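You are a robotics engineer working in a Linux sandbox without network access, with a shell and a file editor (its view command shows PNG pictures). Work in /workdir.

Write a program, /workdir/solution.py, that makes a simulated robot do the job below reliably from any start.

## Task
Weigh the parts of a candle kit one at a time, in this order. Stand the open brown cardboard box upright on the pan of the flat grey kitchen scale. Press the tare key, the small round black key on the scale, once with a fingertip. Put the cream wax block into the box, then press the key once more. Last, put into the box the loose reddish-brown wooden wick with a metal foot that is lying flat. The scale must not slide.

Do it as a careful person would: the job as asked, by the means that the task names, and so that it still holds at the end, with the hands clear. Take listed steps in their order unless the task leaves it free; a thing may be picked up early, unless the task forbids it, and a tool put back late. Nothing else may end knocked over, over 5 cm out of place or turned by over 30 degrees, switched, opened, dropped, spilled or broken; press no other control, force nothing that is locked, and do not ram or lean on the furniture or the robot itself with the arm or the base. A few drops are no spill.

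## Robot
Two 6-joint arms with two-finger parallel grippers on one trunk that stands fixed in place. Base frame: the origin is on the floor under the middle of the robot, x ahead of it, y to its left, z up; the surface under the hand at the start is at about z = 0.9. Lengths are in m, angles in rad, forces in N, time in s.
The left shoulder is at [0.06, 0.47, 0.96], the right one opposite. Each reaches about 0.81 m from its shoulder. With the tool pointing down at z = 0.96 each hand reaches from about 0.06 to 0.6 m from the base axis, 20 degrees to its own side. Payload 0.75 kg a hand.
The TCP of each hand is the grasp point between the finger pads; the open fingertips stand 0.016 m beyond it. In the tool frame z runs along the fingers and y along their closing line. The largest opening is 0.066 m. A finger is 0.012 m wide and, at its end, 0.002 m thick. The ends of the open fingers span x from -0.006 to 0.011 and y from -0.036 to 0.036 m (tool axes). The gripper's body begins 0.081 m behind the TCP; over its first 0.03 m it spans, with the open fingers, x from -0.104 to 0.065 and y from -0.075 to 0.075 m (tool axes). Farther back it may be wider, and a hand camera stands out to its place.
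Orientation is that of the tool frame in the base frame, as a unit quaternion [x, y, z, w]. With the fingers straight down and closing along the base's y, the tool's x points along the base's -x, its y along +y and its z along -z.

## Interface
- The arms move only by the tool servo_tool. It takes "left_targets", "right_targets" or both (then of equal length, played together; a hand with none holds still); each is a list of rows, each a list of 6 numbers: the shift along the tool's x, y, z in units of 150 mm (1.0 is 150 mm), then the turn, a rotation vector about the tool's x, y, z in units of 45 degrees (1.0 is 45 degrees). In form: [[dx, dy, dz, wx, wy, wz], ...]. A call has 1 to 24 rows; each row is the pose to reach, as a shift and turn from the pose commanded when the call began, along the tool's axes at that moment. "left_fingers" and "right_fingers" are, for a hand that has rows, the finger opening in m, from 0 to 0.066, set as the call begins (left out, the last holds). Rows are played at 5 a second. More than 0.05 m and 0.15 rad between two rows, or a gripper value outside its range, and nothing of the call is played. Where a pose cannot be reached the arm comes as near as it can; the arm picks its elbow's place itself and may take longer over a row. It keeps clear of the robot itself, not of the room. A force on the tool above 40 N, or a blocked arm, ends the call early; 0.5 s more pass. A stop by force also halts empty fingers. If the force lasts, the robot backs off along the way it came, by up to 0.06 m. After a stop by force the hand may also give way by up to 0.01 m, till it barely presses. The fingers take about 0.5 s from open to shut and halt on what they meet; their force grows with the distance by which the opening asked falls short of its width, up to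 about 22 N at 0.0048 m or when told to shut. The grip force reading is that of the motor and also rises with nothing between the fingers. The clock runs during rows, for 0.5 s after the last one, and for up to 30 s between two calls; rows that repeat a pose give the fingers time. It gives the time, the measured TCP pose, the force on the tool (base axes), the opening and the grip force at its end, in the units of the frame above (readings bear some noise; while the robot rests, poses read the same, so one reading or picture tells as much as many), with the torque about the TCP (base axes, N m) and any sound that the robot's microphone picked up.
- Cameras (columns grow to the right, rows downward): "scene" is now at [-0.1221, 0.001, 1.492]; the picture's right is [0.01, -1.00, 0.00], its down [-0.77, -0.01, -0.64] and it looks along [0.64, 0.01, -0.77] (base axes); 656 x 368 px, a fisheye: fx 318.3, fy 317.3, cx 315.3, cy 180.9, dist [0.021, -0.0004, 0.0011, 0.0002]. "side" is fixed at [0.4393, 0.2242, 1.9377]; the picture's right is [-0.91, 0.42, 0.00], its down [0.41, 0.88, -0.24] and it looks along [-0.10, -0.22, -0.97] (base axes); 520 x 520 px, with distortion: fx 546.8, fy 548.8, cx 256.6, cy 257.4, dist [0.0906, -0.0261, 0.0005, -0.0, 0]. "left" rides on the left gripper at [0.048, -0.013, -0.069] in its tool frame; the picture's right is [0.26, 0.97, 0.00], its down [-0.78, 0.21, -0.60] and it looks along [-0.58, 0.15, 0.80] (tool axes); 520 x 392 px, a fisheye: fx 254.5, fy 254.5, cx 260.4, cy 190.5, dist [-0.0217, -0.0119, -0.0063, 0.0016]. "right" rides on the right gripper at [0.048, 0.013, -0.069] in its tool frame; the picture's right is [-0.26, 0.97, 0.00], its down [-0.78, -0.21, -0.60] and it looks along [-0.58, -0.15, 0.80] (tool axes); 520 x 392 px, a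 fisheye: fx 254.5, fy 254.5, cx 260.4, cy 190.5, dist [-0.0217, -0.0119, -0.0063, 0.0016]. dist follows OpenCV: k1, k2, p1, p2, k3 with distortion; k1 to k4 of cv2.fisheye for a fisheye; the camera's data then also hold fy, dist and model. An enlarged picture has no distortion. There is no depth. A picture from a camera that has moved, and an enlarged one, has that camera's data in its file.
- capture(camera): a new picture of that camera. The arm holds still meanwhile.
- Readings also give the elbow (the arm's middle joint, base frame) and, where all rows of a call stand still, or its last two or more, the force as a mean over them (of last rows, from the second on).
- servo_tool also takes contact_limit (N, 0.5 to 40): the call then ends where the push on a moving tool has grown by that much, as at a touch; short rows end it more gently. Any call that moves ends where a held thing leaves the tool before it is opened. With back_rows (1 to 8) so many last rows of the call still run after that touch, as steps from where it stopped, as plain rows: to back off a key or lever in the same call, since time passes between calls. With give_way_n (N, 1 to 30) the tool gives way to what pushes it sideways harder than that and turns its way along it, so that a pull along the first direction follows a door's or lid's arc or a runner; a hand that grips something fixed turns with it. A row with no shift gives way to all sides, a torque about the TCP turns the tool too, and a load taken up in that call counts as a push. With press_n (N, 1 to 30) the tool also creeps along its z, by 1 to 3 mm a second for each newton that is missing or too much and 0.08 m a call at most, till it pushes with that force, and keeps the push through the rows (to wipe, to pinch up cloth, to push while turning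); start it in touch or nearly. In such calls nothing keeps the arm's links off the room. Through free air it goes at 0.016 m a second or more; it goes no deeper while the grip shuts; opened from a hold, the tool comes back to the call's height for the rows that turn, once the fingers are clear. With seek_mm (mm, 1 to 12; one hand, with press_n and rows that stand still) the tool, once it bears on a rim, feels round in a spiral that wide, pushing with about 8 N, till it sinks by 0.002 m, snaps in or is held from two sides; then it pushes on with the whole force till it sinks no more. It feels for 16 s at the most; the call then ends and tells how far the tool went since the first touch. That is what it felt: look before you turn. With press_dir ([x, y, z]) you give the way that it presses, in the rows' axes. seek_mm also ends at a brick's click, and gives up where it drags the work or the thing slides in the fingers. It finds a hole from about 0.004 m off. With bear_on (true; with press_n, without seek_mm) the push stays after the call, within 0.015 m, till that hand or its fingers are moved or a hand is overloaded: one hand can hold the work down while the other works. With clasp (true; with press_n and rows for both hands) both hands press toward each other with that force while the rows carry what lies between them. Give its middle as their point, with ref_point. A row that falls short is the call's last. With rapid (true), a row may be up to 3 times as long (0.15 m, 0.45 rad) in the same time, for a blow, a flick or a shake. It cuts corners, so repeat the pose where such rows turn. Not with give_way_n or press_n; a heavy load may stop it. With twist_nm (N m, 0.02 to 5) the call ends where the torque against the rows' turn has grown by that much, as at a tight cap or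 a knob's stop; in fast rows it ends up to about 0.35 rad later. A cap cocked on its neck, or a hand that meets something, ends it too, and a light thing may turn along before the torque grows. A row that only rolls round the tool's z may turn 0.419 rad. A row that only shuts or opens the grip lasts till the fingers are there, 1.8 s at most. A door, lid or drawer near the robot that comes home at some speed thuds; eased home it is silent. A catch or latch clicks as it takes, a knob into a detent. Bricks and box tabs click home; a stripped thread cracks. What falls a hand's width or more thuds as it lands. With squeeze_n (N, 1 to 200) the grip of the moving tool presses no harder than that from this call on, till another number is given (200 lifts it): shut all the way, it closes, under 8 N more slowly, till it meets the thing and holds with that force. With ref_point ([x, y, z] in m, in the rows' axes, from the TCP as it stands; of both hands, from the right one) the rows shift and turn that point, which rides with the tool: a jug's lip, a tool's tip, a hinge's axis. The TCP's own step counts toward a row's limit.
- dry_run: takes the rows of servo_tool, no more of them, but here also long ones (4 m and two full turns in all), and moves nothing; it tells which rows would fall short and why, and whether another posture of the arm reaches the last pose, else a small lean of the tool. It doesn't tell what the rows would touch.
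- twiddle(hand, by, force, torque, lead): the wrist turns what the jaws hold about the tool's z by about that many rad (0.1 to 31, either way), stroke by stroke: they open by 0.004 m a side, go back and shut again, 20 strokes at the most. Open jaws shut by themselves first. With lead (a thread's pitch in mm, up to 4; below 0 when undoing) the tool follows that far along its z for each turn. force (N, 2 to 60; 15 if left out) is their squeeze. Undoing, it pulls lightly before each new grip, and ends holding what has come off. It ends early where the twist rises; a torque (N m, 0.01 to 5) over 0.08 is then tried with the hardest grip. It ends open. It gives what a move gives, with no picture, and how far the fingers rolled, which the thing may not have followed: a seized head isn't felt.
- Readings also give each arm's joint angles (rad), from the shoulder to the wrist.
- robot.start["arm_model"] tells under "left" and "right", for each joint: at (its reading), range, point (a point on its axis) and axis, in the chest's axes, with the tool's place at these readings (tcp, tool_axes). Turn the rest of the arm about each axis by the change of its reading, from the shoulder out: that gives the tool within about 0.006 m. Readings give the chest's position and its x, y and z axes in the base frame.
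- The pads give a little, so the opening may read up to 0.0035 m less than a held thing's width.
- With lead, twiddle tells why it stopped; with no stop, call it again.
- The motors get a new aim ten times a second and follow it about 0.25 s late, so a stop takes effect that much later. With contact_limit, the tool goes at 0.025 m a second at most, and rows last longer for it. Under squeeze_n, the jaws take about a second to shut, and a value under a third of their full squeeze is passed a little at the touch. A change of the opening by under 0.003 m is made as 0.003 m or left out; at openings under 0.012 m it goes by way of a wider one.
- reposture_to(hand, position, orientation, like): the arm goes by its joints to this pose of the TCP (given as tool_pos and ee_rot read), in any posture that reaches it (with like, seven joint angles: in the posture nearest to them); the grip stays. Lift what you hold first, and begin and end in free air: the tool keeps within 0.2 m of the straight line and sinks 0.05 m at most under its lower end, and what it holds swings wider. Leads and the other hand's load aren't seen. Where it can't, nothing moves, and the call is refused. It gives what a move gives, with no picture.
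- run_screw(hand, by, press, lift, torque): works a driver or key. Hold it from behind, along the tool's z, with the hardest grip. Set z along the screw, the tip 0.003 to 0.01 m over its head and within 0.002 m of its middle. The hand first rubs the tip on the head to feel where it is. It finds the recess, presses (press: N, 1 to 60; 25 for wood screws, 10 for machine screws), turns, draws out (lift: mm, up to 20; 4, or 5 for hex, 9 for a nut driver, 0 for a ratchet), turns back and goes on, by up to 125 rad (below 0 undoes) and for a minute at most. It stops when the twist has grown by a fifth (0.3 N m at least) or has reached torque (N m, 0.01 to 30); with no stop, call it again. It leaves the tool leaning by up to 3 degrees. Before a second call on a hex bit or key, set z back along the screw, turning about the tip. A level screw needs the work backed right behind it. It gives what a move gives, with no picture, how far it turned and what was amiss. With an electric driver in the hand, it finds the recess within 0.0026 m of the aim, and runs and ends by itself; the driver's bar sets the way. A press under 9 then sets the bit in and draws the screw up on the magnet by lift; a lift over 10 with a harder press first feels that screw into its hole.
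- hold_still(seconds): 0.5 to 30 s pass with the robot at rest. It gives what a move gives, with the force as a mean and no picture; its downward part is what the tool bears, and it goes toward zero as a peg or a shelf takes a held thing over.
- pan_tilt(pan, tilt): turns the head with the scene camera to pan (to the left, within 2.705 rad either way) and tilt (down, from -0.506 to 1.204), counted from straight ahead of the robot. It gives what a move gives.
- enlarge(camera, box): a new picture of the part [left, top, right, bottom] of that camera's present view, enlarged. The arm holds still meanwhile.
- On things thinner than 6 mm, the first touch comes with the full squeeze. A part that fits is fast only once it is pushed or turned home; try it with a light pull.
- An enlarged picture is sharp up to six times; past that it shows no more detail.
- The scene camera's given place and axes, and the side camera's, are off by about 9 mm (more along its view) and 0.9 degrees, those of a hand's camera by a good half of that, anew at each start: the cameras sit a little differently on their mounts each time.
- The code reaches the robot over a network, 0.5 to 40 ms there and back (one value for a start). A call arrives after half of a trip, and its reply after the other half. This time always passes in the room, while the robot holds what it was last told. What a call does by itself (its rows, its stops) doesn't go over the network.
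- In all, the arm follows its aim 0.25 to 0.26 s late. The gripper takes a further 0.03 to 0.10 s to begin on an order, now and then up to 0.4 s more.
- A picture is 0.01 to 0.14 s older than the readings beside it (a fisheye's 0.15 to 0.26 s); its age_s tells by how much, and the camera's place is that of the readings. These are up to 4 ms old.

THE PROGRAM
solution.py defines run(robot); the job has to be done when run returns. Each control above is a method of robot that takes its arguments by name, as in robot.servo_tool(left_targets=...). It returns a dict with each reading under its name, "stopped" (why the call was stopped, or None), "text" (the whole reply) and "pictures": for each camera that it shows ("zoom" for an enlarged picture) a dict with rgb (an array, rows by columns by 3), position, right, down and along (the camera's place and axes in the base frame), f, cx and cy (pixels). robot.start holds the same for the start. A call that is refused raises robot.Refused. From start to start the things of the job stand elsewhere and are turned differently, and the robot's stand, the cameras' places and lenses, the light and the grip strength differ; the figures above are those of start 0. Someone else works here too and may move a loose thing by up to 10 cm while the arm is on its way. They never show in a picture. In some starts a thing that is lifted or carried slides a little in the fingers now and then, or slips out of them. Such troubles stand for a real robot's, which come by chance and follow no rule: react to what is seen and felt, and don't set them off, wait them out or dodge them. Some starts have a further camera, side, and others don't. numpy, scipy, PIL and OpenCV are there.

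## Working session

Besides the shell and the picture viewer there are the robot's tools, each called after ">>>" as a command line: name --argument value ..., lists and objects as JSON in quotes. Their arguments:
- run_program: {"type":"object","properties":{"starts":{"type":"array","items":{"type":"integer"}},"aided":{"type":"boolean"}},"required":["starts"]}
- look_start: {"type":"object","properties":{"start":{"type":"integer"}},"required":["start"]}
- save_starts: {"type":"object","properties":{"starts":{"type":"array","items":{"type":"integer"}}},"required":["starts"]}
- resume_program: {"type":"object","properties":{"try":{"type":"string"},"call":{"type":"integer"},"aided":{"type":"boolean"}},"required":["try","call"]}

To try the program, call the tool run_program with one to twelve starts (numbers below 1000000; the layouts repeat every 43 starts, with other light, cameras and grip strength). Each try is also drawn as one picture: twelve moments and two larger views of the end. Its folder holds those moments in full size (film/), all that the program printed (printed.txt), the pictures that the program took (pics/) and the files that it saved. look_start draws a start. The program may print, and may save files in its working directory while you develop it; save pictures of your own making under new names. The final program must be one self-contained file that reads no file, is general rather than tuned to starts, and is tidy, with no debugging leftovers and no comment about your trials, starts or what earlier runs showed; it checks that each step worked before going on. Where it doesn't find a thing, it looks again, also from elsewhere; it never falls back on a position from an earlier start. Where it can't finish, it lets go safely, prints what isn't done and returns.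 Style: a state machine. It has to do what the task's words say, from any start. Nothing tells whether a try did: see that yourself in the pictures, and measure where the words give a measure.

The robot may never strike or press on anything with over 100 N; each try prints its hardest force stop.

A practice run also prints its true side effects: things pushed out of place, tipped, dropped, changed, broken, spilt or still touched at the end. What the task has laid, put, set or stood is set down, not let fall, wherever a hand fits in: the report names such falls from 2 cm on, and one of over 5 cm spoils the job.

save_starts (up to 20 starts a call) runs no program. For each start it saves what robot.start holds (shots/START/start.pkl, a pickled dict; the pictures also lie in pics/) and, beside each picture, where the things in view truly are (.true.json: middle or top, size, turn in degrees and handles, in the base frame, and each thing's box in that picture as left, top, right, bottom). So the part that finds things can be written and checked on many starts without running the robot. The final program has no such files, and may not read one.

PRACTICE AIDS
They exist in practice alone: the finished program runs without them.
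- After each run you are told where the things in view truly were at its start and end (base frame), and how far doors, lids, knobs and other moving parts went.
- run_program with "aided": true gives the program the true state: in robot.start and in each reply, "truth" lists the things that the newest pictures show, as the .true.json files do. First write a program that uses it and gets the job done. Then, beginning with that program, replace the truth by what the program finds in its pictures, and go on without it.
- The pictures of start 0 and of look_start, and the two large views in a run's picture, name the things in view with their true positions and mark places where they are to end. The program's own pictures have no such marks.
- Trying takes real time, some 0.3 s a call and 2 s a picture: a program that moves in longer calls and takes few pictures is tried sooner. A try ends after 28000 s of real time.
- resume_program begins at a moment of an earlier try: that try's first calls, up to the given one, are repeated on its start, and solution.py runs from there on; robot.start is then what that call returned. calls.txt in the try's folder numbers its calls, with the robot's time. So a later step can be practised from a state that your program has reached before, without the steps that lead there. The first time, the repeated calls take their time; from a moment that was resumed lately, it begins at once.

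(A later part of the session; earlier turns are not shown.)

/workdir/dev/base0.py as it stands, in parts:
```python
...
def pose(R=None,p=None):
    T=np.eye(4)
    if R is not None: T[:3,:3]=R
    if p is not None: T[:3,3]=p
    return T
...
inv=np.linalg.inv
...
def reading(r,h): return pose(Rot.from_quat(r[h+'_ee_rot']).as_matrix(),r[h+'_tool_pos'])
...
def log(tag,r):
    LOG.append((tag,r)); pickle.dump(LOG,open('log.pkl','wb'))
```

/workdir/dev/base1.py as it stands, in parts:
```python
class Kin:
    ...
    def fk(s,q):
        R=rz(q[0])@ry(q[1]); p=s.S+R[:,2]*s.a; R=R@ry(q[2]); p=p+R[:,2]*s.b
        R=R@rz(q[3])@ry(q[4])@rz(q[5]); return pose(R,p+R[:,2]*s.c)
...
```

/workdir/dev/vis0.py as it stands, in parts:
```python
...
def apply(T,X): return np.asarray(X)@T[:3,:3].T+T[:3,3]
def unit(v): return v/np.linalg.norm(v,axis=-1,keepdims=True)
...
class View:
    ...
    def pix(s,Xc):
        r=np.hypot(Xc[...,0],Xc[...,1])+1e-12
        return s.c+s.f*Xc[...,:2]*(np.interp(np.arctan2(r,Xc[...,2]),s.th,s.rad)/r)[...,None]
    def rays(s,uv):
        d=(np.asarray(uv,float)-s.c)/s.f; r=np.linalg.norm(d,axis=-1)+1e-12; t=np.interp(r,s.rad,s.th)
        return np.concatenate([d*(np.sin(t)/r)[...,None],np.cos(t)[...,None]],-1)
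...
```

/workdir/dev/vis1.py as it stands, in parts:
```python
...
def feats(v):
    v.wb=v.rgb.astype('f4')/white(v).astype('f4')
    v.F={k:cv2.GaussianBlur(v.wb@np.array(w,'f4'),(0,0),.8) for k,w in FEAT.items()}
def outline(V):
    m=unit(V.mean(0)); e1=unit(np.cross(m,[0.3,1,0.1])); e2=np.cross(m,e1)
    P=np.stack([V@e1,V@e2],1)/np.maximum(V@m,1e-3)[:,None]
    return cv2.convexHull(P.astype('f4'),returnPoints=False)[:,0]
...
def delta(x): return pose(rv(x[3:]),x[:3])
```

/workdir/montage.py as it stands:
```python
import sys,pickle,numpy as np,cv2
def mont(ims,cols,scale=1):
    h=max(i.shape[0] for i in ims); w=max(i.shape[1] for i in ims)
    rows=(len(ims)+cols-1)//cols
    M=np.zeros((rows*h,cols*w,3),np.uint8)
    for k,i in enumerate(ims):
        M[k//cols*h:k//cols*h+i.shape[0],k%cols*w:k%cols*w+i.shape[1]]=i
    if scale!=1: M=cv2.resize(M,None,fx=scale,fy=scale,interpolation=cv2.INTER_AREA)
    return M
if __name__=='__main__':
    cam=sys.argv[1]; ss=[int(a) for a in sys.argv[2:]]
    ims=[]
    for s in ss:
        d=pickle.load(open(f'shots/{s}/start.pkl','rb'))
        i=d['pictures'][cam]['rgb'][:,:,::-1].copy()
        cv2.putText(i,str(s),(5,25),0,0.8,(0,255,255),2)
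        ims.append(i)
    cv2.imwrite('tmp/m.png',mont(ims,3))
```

```bash
cd /workdir; cat > tmp/d.py <<'E'
exec(open('dev/base0.py').read()); exec(open('dev/base1.py').read());exec(open('dev/vis0.py').read()); exec(open('dev/vis1.py').read())
np.set_printoptions(precision=1,suppress=True,linewidth=200)
res=pickle.load(open('tmp/err.pkl','rb')); st=pickle.load(open('shots/0/start.pkl','rb'))
def lg(T): return np.r_[T[:3,3],Rot.from_matrix(T[:3,:3]).as_rotvec()]
for run in sorted({r[0] for r in res}):
  for h in('left','right'):
    D=[r for r in res if r[0]==run and r[1]=='hand' and r[2]==h]; K=Kin(st,h); cam=pose(None,[.048,-.013 if h=='left' else .013,-.069])
    def model(p,q,mode):
        T0=K.fk(q); piv=pose(None,T0[:3,3])
        if mode=='joint': T=K.fk(q+p[:6])
        if mode=='joint+base': T=pose(None,K.S)@delta(p[12:18])@pose(None,-K.S)@K.fk(q+p[:6])
        if mode=='world': T=piv@delta(p[:6])@inv(piv)@T0
        if mode=='joint+tool': T=K.fk(q+p[:6])@delta(p[12:18])
        return lg(inv(piv)@T@cam@delta(p[6:12])@inv(cam)@inv(T0)@piv)
    for mode in('joint','joint+base','world'):
        f=lambda p: np.r_[np.concatenate([(model(p,r[3],mode)-r[5])/np.hypot(r[6],[.0005]*3+[.002]*3) for r in D]),p[:6]/.06,p[6:9]/.004,p[9:12]/.006,p[12:15]/.005,p[15:]/.02]
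        s=least_squares(f,np.zeros(18),x_scale=.01); E=np.array([model(s.x,r[3],mode)-r[5] for r in D])
        print(run,h,mode.ljust(10),'rms mm',E[:,:3].std(0)*1000,'deg',np.degrees(E[:,3:].std(0)),'off',np.degrees(s.x[:6]),'mount',s.x[6:9]*1000,np.degrees(s.x[9:12]),'base',s.x[12:15]*1000,np.degrees(s.x[15:]))
E
python3 tmp/d.py
```

```text
005_start2 left joint      rms mm [0.5 0.5 0.9] deg [0.1 0.2 0.1] off [-0.   0.  -0.1 -0.1  0.1 -4.2] mount [ 4.6 -1.3 -3.9] [ 0.1  0.1 -0. ] base [0. 0. 0.] [0. 0. 0.]
005_start2 left joint+base rms mm [0.4 0.5 0.6] deg [0.1 0.1 0.1] off [ 0.1  0.2 -0.5  0.2  0.1 -4. ] mount [ 3.8 -1.7 -3.8] [ 0.1  0.2 -0. ] base [-3.7 -0.6  0.3] [-0.3  0.5  0. ]
005_start2 left world      rms mm [0.4 0.6 0.9] deg [0.4 0.3 0.2] off [-0.   0.   0.  -0.7  0.8  2.1] mount [ 3.6 -2.7 -3.3] [-0.   0.1 -2. ] base [0. 0. 0.] [0. 0. 0.]
005_start2 right joint      rms mm [1.2 1.4 0.9] deg [0.3 0.3 0.2] off [ 0.6 -0.1  0.5 -1.8 -0.8  0.9] mount [-5.5 -2.1  3.5] [ 0.  -0.4  0. ] base [0. 0. 0.] [0. 0. 0.]
005_start2 right joint+base rms mm [0.9 1.1 0.4] deg [0.3 0.2 0.1] off [ 0.5  1.1 -0.5 -2.2 -0.2  0.7] mount [-5.9 -1.7  3.7] [ 0.1 -0.4  0. ] base [-3.3 -0.  -2.9] [1.1 0.1 0.1]
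005_start2 right world      rms mm [1.6 1.6 1.9] deg [0.3 0.3 0.2] off [ 0.   0.1 -0.2 -0.2 -1.5 -0.1] mount [-6.1 -1.7  0.7] [ 0.1 -0.4  0.4] base [0. 0. 0.] [0. 0. 0.]
005_start36 left joint      rms mm [1.6 1.3 3.7] deg [0.4 0.3 0.2] off [-2.   1.3 -1.   5.1  0.3 -5.2] mount [-2.5 -0.6  3.7] [-0.   0.7 -0. ] base [0. 0. 0.] [0. 0. 0.]
005_start36 left joint+base rms mm [1.4 1.  3.2] deg [0.4 0.3 0.1] off [-1.3  0.3 -0.5  4.6  0.2 -4.8] mount [-1.6 -1.   3.6] [-0.1  0.4 -0. ] base [ 0.1 -3.  -0.2] [ 0.9 -0.3 -0.1]
005_start36 left world      rms mm [2.3 2.3 3.9] deg [1.1 0.7 0.5] off [ 0.1 -0.3 -0.2  3.4 -3.8 -0.2] mount [-2.  -3.5  4.2] [-0.6 -0.  -4.4] base [0. 0. 0.] [0. 0. 0.]
005_start36 right joint      rms mm [1.4 1.2 1. ] deg [0.4 0.3 0.4] off [-1.9 -1.3  1.   3.   1.5 -1.1] mount [-2.   2.  -2.6] [-0.  -0.3 -0. ] base [0. 0. 0.] [0. 0. 0.]
005_start36 right joint+base rms mm [1.5 1.1 0.7] deg [0.4 0.3 0.4] off [-1.3 -1.6  1.7  2.2  0.9 -0.9] mount [-1.6  2.  -1.4] [ 0.1 -0.3 -0. ] base [-0.2  0.6  3. ] [ 0.3  0.8 -0.1]
005_start36 right world      rms mm [1.9 1.4 1.5] deg [0.5 0.3 0.6] off [ 0.3 -0.6  0.1  0.3  2.8 -0.3] mount [ 0.4  2.3 -4.9] [ 0.2 -0.1 -0.2] base [0. 0. 0.] [0. 0. 0.]
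005_start6 left joint      rms mm [0.6 0.6 1.1] deg [0.2 0.2 0.1] off [-0.9 -0.   0.1  2.4 -0.9 -0.4] mount [-5.1 -1.8 -6.3] [0.1 0.  0. ] base [0. 0. 0.] [0. 0. 0.]
005_start6 left joint+base rms mm [0.5 0.4 0.7] deg [0.2 0.2 0.1] off [-0.5  0.1 -0.1  2.7 -0.9  0.1] mount [-5.3 -2.3 -6.4] [0.  0.1 0. ] base [-4.8 -2.3  0.5] [-0.3  0.5 -0.1]
005_start6 left world      rms mm [1.  1.5 2.8] deg [0.4 0.3 0.4] off [ 0.1 -0.1 -0.1  0.8 -2.2 -0.9] mount [-4.9 -2.1 -8.5] [-0.2  0.  -0.8] base [0. 0. 0.] [0. 0. 0.]
005_start6 right joint      rms mm [2.5 1.6 1.7] deg [0.2 0.1 0.2] off [-1.  -2.4  2.1  3.6 -1.5 -5.2] mount [-5.1 -1.6  2.6] [-0.5 -0.6 -0.1] base [0. 0. 0.] [0. 0. 0.]
005_start6 right joint+base rms mm [0.5 0.9 0.6] deg [0.3 0.2 0.1] off [-0.3  0.4  0.1  2.2 -1.4 -4.9] mount [-4.4 -0.7 -0.3] [-0.4 -0.5 -0.1] base [-4.3 -4.9  0.7] [ 1.7  0.7 -0. ]
005_start6 right world      rms mm [1.3 1.7 1.5] deg [0.5 0.6 0.6] off [-0.2 -0.3  0.7  2.8  0.5  2.8] mount [-4.6 -0.4  3.2] [-0.8 -0.3 -1.9] base [0. 0. 0.] [0. 0. 0.]
```

```bash
cd /workdir
cat > tmp/e.py <<'E'
exec(open('dev/base0.py').read())
np.set_printoptions(precision=1,suppress=True,linewidth=200)
for run in('005_start2','005_start6','005_start36'):
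  L=pickle.load(open(f'runs/{run}/log.pkl','rb'))
  for h in('left','right'):
    D=[r for t,r in L if t in('move','step') and r['hand']==h]; dq=np.diff([r['qm'] for r in D],axis=0); e=np.array([r['qm']-r['qcmd'] for r in D[1:]])*1000
    out=''
    for j in range(6):
        a=e[dq[:,j]>.03,j]; b=e[dq[:,j]<-.03,j]; out+=f' | {np.median(a):5.1f}~{a.std():3.1f} {np.median(b):5.1f}~{b.std():3.1f}'
    print(run,h[0],out)
L=pickle.load(open(f'runs/005_start6/log.pkl','rb')); qp=0
for t,r in L:
    if t=='move' and r['hand']=='right':
        j=np.array(r['right_joint angles'])[[0,1,3,4,5,6]]+[0,.196,-.196,0,0,0]; j[[3,5]]*=1
        print('q',np.degrees(r['qcmd']).round(0),'dir',np.sign(r['qcmd']-qp).astype(int),'err',(r['qm']-r['qcmd'])*1000,'joint-ik',(abs(j)-abs(r['qm']))*1000); qp=r['qcmd']
E
python3 tmp/e.py
```

```text
005_start2 l  |  -0.8~10.9   2.9~3.1 | -11.5~2.7  11.5~5.6 |  -1.5~2.7  12.0~6.7 |  -3.4~7.5   0.5~7.2 |  -4.0~5.9   6.4~2.0 |  -2.0~10.0   4.4~3.8
005_start2 r  |  -2.3~2.2  -1.0~7.1 |  -9.4~4.6  25.1~6.5 |  -1.6~5.2   9.9~6.0 |   0.3~2.6   3.2~4.4 |  -4.7~5.4   3.2~3.1 |  -3.1~3.1   5.1~8.1
005_start6 l  |  -9.0~3.0  -4.0~0.7 |  -0.5~4.7  25.7~8.8 |  -4.7~3.0   9.1~8.1 |   9.9~4.1  15.9~1.2 |  -2.8~7.2   4.0~3.7 | -10.2~2.7  -0.2~1.9
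005_start6 r  |  -2.0~2.6   3.8~7.7 |  -6.0~5.1  29.4~7.8 |  -9.9~3.1   0.1~7.8 |  -6.7~2.7   2.5~8.6 |  -2.5~7.6   9.4~4.4 |  -3.0~2.9   2.7~5.8
005_start36 l  |  -9.1~3.2  -6.2~2.8 |  -2.9~2.9  26.6~9.8 |  -2.4~3.6  10.4~5.2 |  11.0~4.9  15.9~2.5 |  -4.0~3.7   5.2~5.1 | -10.8~3.5  -1.6~1.8
005_start36 r  |  -1.0~2.1   3.7~8.4 |  -9.4~4.0  27.4~5.4 |  -6.6~3.1   3.9~7.1 |  -6.3~2.4  -2.3~8.7 |   1.0~6.2   4.9~1.9 |  -3.0~1.6   4.8~7.1
q [ -0. -13.  81.   0. 112.  -0.] dir [-1 -1  1  0  1 -1] err [-18.4  17.6  -3.3  12.6   3.8 -13.8] joint-ik [-1.9 -1.4 -0.6 -0.6  0.4 -0.3]
q [ 51.  26.  58.  11.  68. -30.] dir [ 1  1 -1  1 -1 -1] err [ -3.8 -13.   10.6  -1.1   1.1   2.5] joint-ik [ 1.7  0.  -2.7 -2.5  0.8 -0.4]
q [68. 40. 30. -4. 80.  2.] dir [ 1  1 -1 -1  1  1] err [  3.1   3.7 -19.1  -9.5  16.7  -0.8] joint-ik [-0.9  0.7  0.  -2.5 -0.7 -2.6]
q [59. 41. 29. -3. 95. 22.] dir [-1  1 -1  1  1  1] err [ 4.1 -5.6 -6.  -7.1 -3.2 -4.2] joint-ik [ 0.4  2.9 -4.6 -1.7  1.3 -1.9]
q [ 64.  16.  75.  -2.  45. -22.] dir [ 1 -1  1  1 -1 -1] err [ -0.8  30.5 -10.7  -5.2  14.6   3.9] joint-ik [ 0.4  0.3  0.8  0.7 -1.5  1.3]
q [56. 21. 59.  8. 64.  3.] dir [-1  1 -1  1  1  1] err [  3.8 -12.   11.2  -2.7  -1.7  -1.8] joint-ik [-0.4  1.4 -2.2  0.1  2.6 -2.4]
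q [68. 33. 50. -7. 62. 24.] dir [ 1  1 -1 -1 -1  1] err [-2.7 -2.2 -2.7  3.6 13.  -6.1] joint-ik [-0.6  1.8 -1.6 -0.7  0.9 -1.7]
q [ 64.  24.  55. -14.  68.  -5.] dir [-1 -1  1 -1  1 -1] err [ 4.3 32.  -8.9  1.4  2.8  1.5] joint-ik [ 1.4  1.1  0.4  0.9 -0.2  0.3]
q [ 53.  33.  44.  24.  67. -90.] dir [-1  1 -1  1 -1 -1] err [ 3.3 -7.5  5.8 -7.9  3.6  2.7] joint-ik [-0.1  0.5  0.4 -2.6 -1.8 -0.3]
q [ 53.  35.  39.   2.  94. 117.] dir [ 1  1 -1 -1  1  1] err [-1.7 -5.6  3.8 -0.7 -5.2 -1. ] joint-ik [ 0.9  0.9 -2.6  0.3  0.4 -1. ]
q [ 61.  43.  27.   7.  83. 101.] dir [ 1  1 -1  1 -1 -1] err [-1.2 -2.  -2.3 -6.9  8.6  8.3] joint-ik [ 0.5  1.4 -0.7  0.7  0.4 -1.8]
q [38. 15. 67. 27. 76. 77.] dir [-1 -1  1  1 -1 -1] err [  3.8  28.3 -11.5  -6.7   9.4   4.6] joint-ik [-0.4  0.2  0.4  4.  -1.9 -2.9]
q [ 48.  23.  59.  21.  68. 120.] dir [ 1  1 -1 -1 -1  1] err [-5.1 -6.3  1.4  5.8 10.2 -8.7] joint-ik [-0.4 -0.4 -0.6  0.7 -1.1 -2.3]
q [ -0. -13.  81.   0. 112.  -0.] dir [-1 -1  1 -1  1 -1] err [-16.7  12.5  -1.5  19.2  -4.7 -11.7] joint-ik [-0.2 -1.6 -0.4 -0.2 -0.  -0.2]
q [ -0. -13.  81.   0. 112.  -0.] dir [0 0 0 0 0 0] err [-17.2  11.3   0.1  19.2  -5.2 -10.2] joint-ik [-0.7 -2.7 -0.  -0.2  2.4  1.3]
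q [ -0. -13.  81.   0. 112.  -0.] dir [0 0 0 0 0 0] err [-20.9  11.5  -0.3  19.2  -2.8 -15.9] joint-ik [-2.4 -0.6  0.5 -0.2  1.  -2.4]
q [ -0. -13.  81.   0. 112.  -0.] dir [0 0 0 0 0 0] err [-20.9  11.2  -0.1  19.1  -0.7 -15.9] joint-ik [-2.4 -0.9  0.2 -0.1  1.  -2.4]
```

```bash
cd /workdir; cat > tmp/f.py <<'E'
exec(open('dev/base0.py').read()); exec(open('dev/base1.py').read());exec(open('dev/vis0.py').read()); exec(open('dev/vis1.py').read())
import sys; sys.path.insert(0,'.')
from montage import mont
np.set_printoptions(precision=2,suppress=True,linewidth=200)
def finger(p,w,sg):
    xa,xb,t,xa2,xb2,yi,yo=p/1000
    return np.array([[x,sg*(w/2+y),.016] for x in(xa,xb) for y in(0,t)]+[[x,sg*(w/2+y),-.015] for x in(xa2,xb2) for y in(yi,yo)])
def fedges(v,Tco,verts,rng):
    V=apply(Tco,verts); h=outline(V); out=[]; mid=V.mean(0)
    for i,j in zip(h,np.roll(h,-1)):
        if i>3 and j>3: continue
        n=max(1,int(np.linalg.norm(np.diff(v.pix(V[[i,j]]),axis=0))/4)); t=((np.arange(n)+.5)/n)[:,None]
        X=V[i]*(1-t)+V[j]*t; N=unit(np.cross(V[i],V[j]))
        if N@mid>0: N=-N
        p=v.pix(X); d=unit(v.pix(X+1e-4*(V[j]-V[i]))-p); nn=np.stack([d[:,1],-d[:,0]],1); nn*=np.sign(np.sum(nn*(v.pix(X+1e-4*N)-p),1))[:,None]
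        s=np.arange(-rng-3,rng+3.1,.5); Q=p[:,None]+nn[:,None]*s[:,None]
        prof=map_coordinates(v.F['dark'],[Q[...,1],Q[...,0]],order=1,cval=np.nan)
        g=np.nan_to_num(prof[:,:-6]-prof[:,6:]); k=np.clip(g.argmax(1),3,g.shape[1]-4); a=np.arange(n); y0,y1,y2=g[a,k-2],g[a,k],g[a,k+2]
        off=np.clip((y0-y2)/(2*(y0-2*y1+y2)-1e-9),-1,1); ok=(y1>.2)&(k==g.argmax(1))&(prof[a,np.maximum(k-3,0)]>-.4)
        q=p+nn*(s[k+3]+off)[:,None]
        for r,qq in zip(v.rays(q[ok]),q[ok]): out.append((i,j,r,qq))
    return out
S=[]
for s in range(0,60):
    d=pickle.load(open(f'shots/{s}/start.pkl','rb'))
    for h in('left','right'):
        v=View(d['pictures'][h]); feats(v); S.append([v,inv(reading(d,h))@v.T,[(v,d[h+'_grip_width'])],np.zeros(6),h])
for run in('005_start2','005_start6','005_start36'):
    L=pickle.load(open(f'runs/{run}/log.pkl','rb')); got=[]
    for t,r in L:
        if t=='move': last=r
        if t=='fingz' and last['hand']=='right':
            v=View(r['pictures']['zoom']); v.F={'dark':cv2.GaussianBlur(-v.rgb.mean(2).astype('f4')/210,(0,0),.8)}; got.append((v,last['right_grip_width'])); M=inv(reading(last,'right'))@v.T
    S.append([v,M,got[:2],np.zeros(6),'right']); print([g[1] for g in got])
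p=np.array([-2,7,1,-14,13,2.8,15.])
def resid(p,M,x,E):
    Ti=inv(M@delta(x)); out=[]
    for f,w,sg,I,J,R in E:
        V=apply(Ti,finger(p,w,sg)); out.append(np.sum(unit(np.cross(V[I],V[J]))*R,1)*f)
    return np.concatenate(out)
for rng in(25,12,6,3,3,3):
    H=np.diag(1/np.array([1,1,.5,2,2,1,2.])**2); g=-H@(p-np.array([-2,7,1,-14,13,2.8,15.])); keep=[]
    for s in S:
        v,M,vs,x,h=s; E=[]; Q=[]
        for v,w in vs:
            for sg in(-1,1):
                e=fedges(v,inv(M@delta(x)),finger(p,w,sg),rng*v.f[0]/254)
                if len(e)>8: E.append((v.f[0],w,sg,*map(np.array,list(zip(*e))[:3]))); Q+=[a[3] for a in e] if v is vs[-1][0] else []
        if len(E)<2: continue
        pr=np.array([.004]*3+[.006]*3)
        sol=least_squares(lambda x:np.r_[resid(p,M,x,E),x/pr],x,loss='cauchy',f_scale=max(.7,rng/5),x_scale=pr); s[3]=x=sol.x
        r=resid(p,M,x,E); 
        if np.median(abs(r))>max(.6,rng/6): continue
        keep.append((s,Q,np.median(abs(r))))
        W=1/(1+(r/max(.7,rng/5))**2)
        Jp=np.stack([(resid(p+.01*e,M,x,E)-r)/.01 for e in np.eye(7)],1); Jx=np.stack([(resid(p,M,x+1e-5*e,E)-r)/1e-5 for e in np.eye(6)],1)
        A=Jx.T@(W[:,None]*Jx)+np.diag(1/pr**2); B=Jx.T@(W[:,None]*Jp); bx=-Jx.T@(W*r)-x/pr**2
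        H+=Jp.T@(W[:,None]*Jp)-B.T@inv(A)@B; g+=-Jp.T@(W*r)-B.T@inv(A)@bx
    p=p+np.linalg.solve(H,g); X=np.array([k[0][3] for k in keep])
    print(rng,len(keep),p,'mean',X.mean(0)*1000,'sd',X.std(0)*1000,np.median([k[2] for k in keep]))
for s in S[-3:]: print(s[3]*1000, s[1][:3,:3]@s[3][:3]*1000)
ims=[]
for s,Q,m in keep[:3]+keep[-3:]:
    v,w=s[2][-1]; im=v.rgb[:,:,::-1].copy()
    for q in Q: cv2.circle(im,tuple(np.round(q).astype(int)),1,(0,255,0),-1)
    for sg in(-1,1):
        for q in v.pix(apply(inv(s[1]@delta(s[3])),finger(p,w,sg))): cv2.circle(im,tuple(np.round(q).astype(int)),2,(0,0,255),-1)
    ims.append(im)
cv2.imwrite('tmp/m.png',mont(ims,3))
E
time python3 tmp/f.py
```

```text
[0.0661, 0.03, 0.0]
[0.0659, 0.03, 0.0]
[0.0661, 0.0301, 0.0]
25 122 [ -1.12   8.53   2.66 -12.87  14.81   3.02  15.82] mean [ 0.27  2.04  0.92  3.49  0.86 -0.48] sd [3.37 3.05 6.49 3.44 4.86 5.38] 0.23598038441964364
12 121 [ -1.17   8.54   1.82 -12.31  14.79   2.91  15.11] mean [ 0.28 -0.04  0.58 -0.12  0.81 -0.32] sd [3.39 3.08 6.52 2.95 2.53 5.02] 0.1583967170238328
6 121 [ -1.31   8.59   1.67 -12.17  14.8    2.9   15.08] mean [ 0.27  0.33  0.24  0.61  0.95 -0.27] sd [3.37 3.05 6.54 3.19 2.49 5.32] 0.08426046894269237
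3 121 [ -1.31   8.59   1.65 -12.13  14.8    2.89  15.07] mean [ 0.24  0.27  0.26  0.01  1.26 -0.23] sd [3.35 3.05 6.54 3.64 3.18 5.44] 0.07299394823106435
3 121 [ -1.31   8.59   1.65 -12.13  14.8    2.88  15.07] mean [ 0.24  0.28  0.26 -0.01  1.27 -0.22] sd [3.35 3.05 6.54 3.65 3.16 5.45] 0.07231270868146783
3 121 [ -1.31   8.59   1.65 -12.13  14.8    2.88  15.08] mean [ 0.24  0.28  0.26  0.01  1.27 -0.23] sd [3.35 3.05 6.54 3.65 3.16 5.45] 0.07224998242844675
[-1.28  2.24  8.1  -3.29  0.91 -4.78] [-6.07 -2.93  5.17]
[-0.73  5.18  1.38 -4.86 14.51 -1.99] [-4.63 -1.99 -1.98]
[ 1.7   4.14 -5.72 -4.88  5.15  3.7 ] [-0.34  1.66 -7.06]
real	0m17.256s
user	0m15.564s
sys	0m1.430s
```

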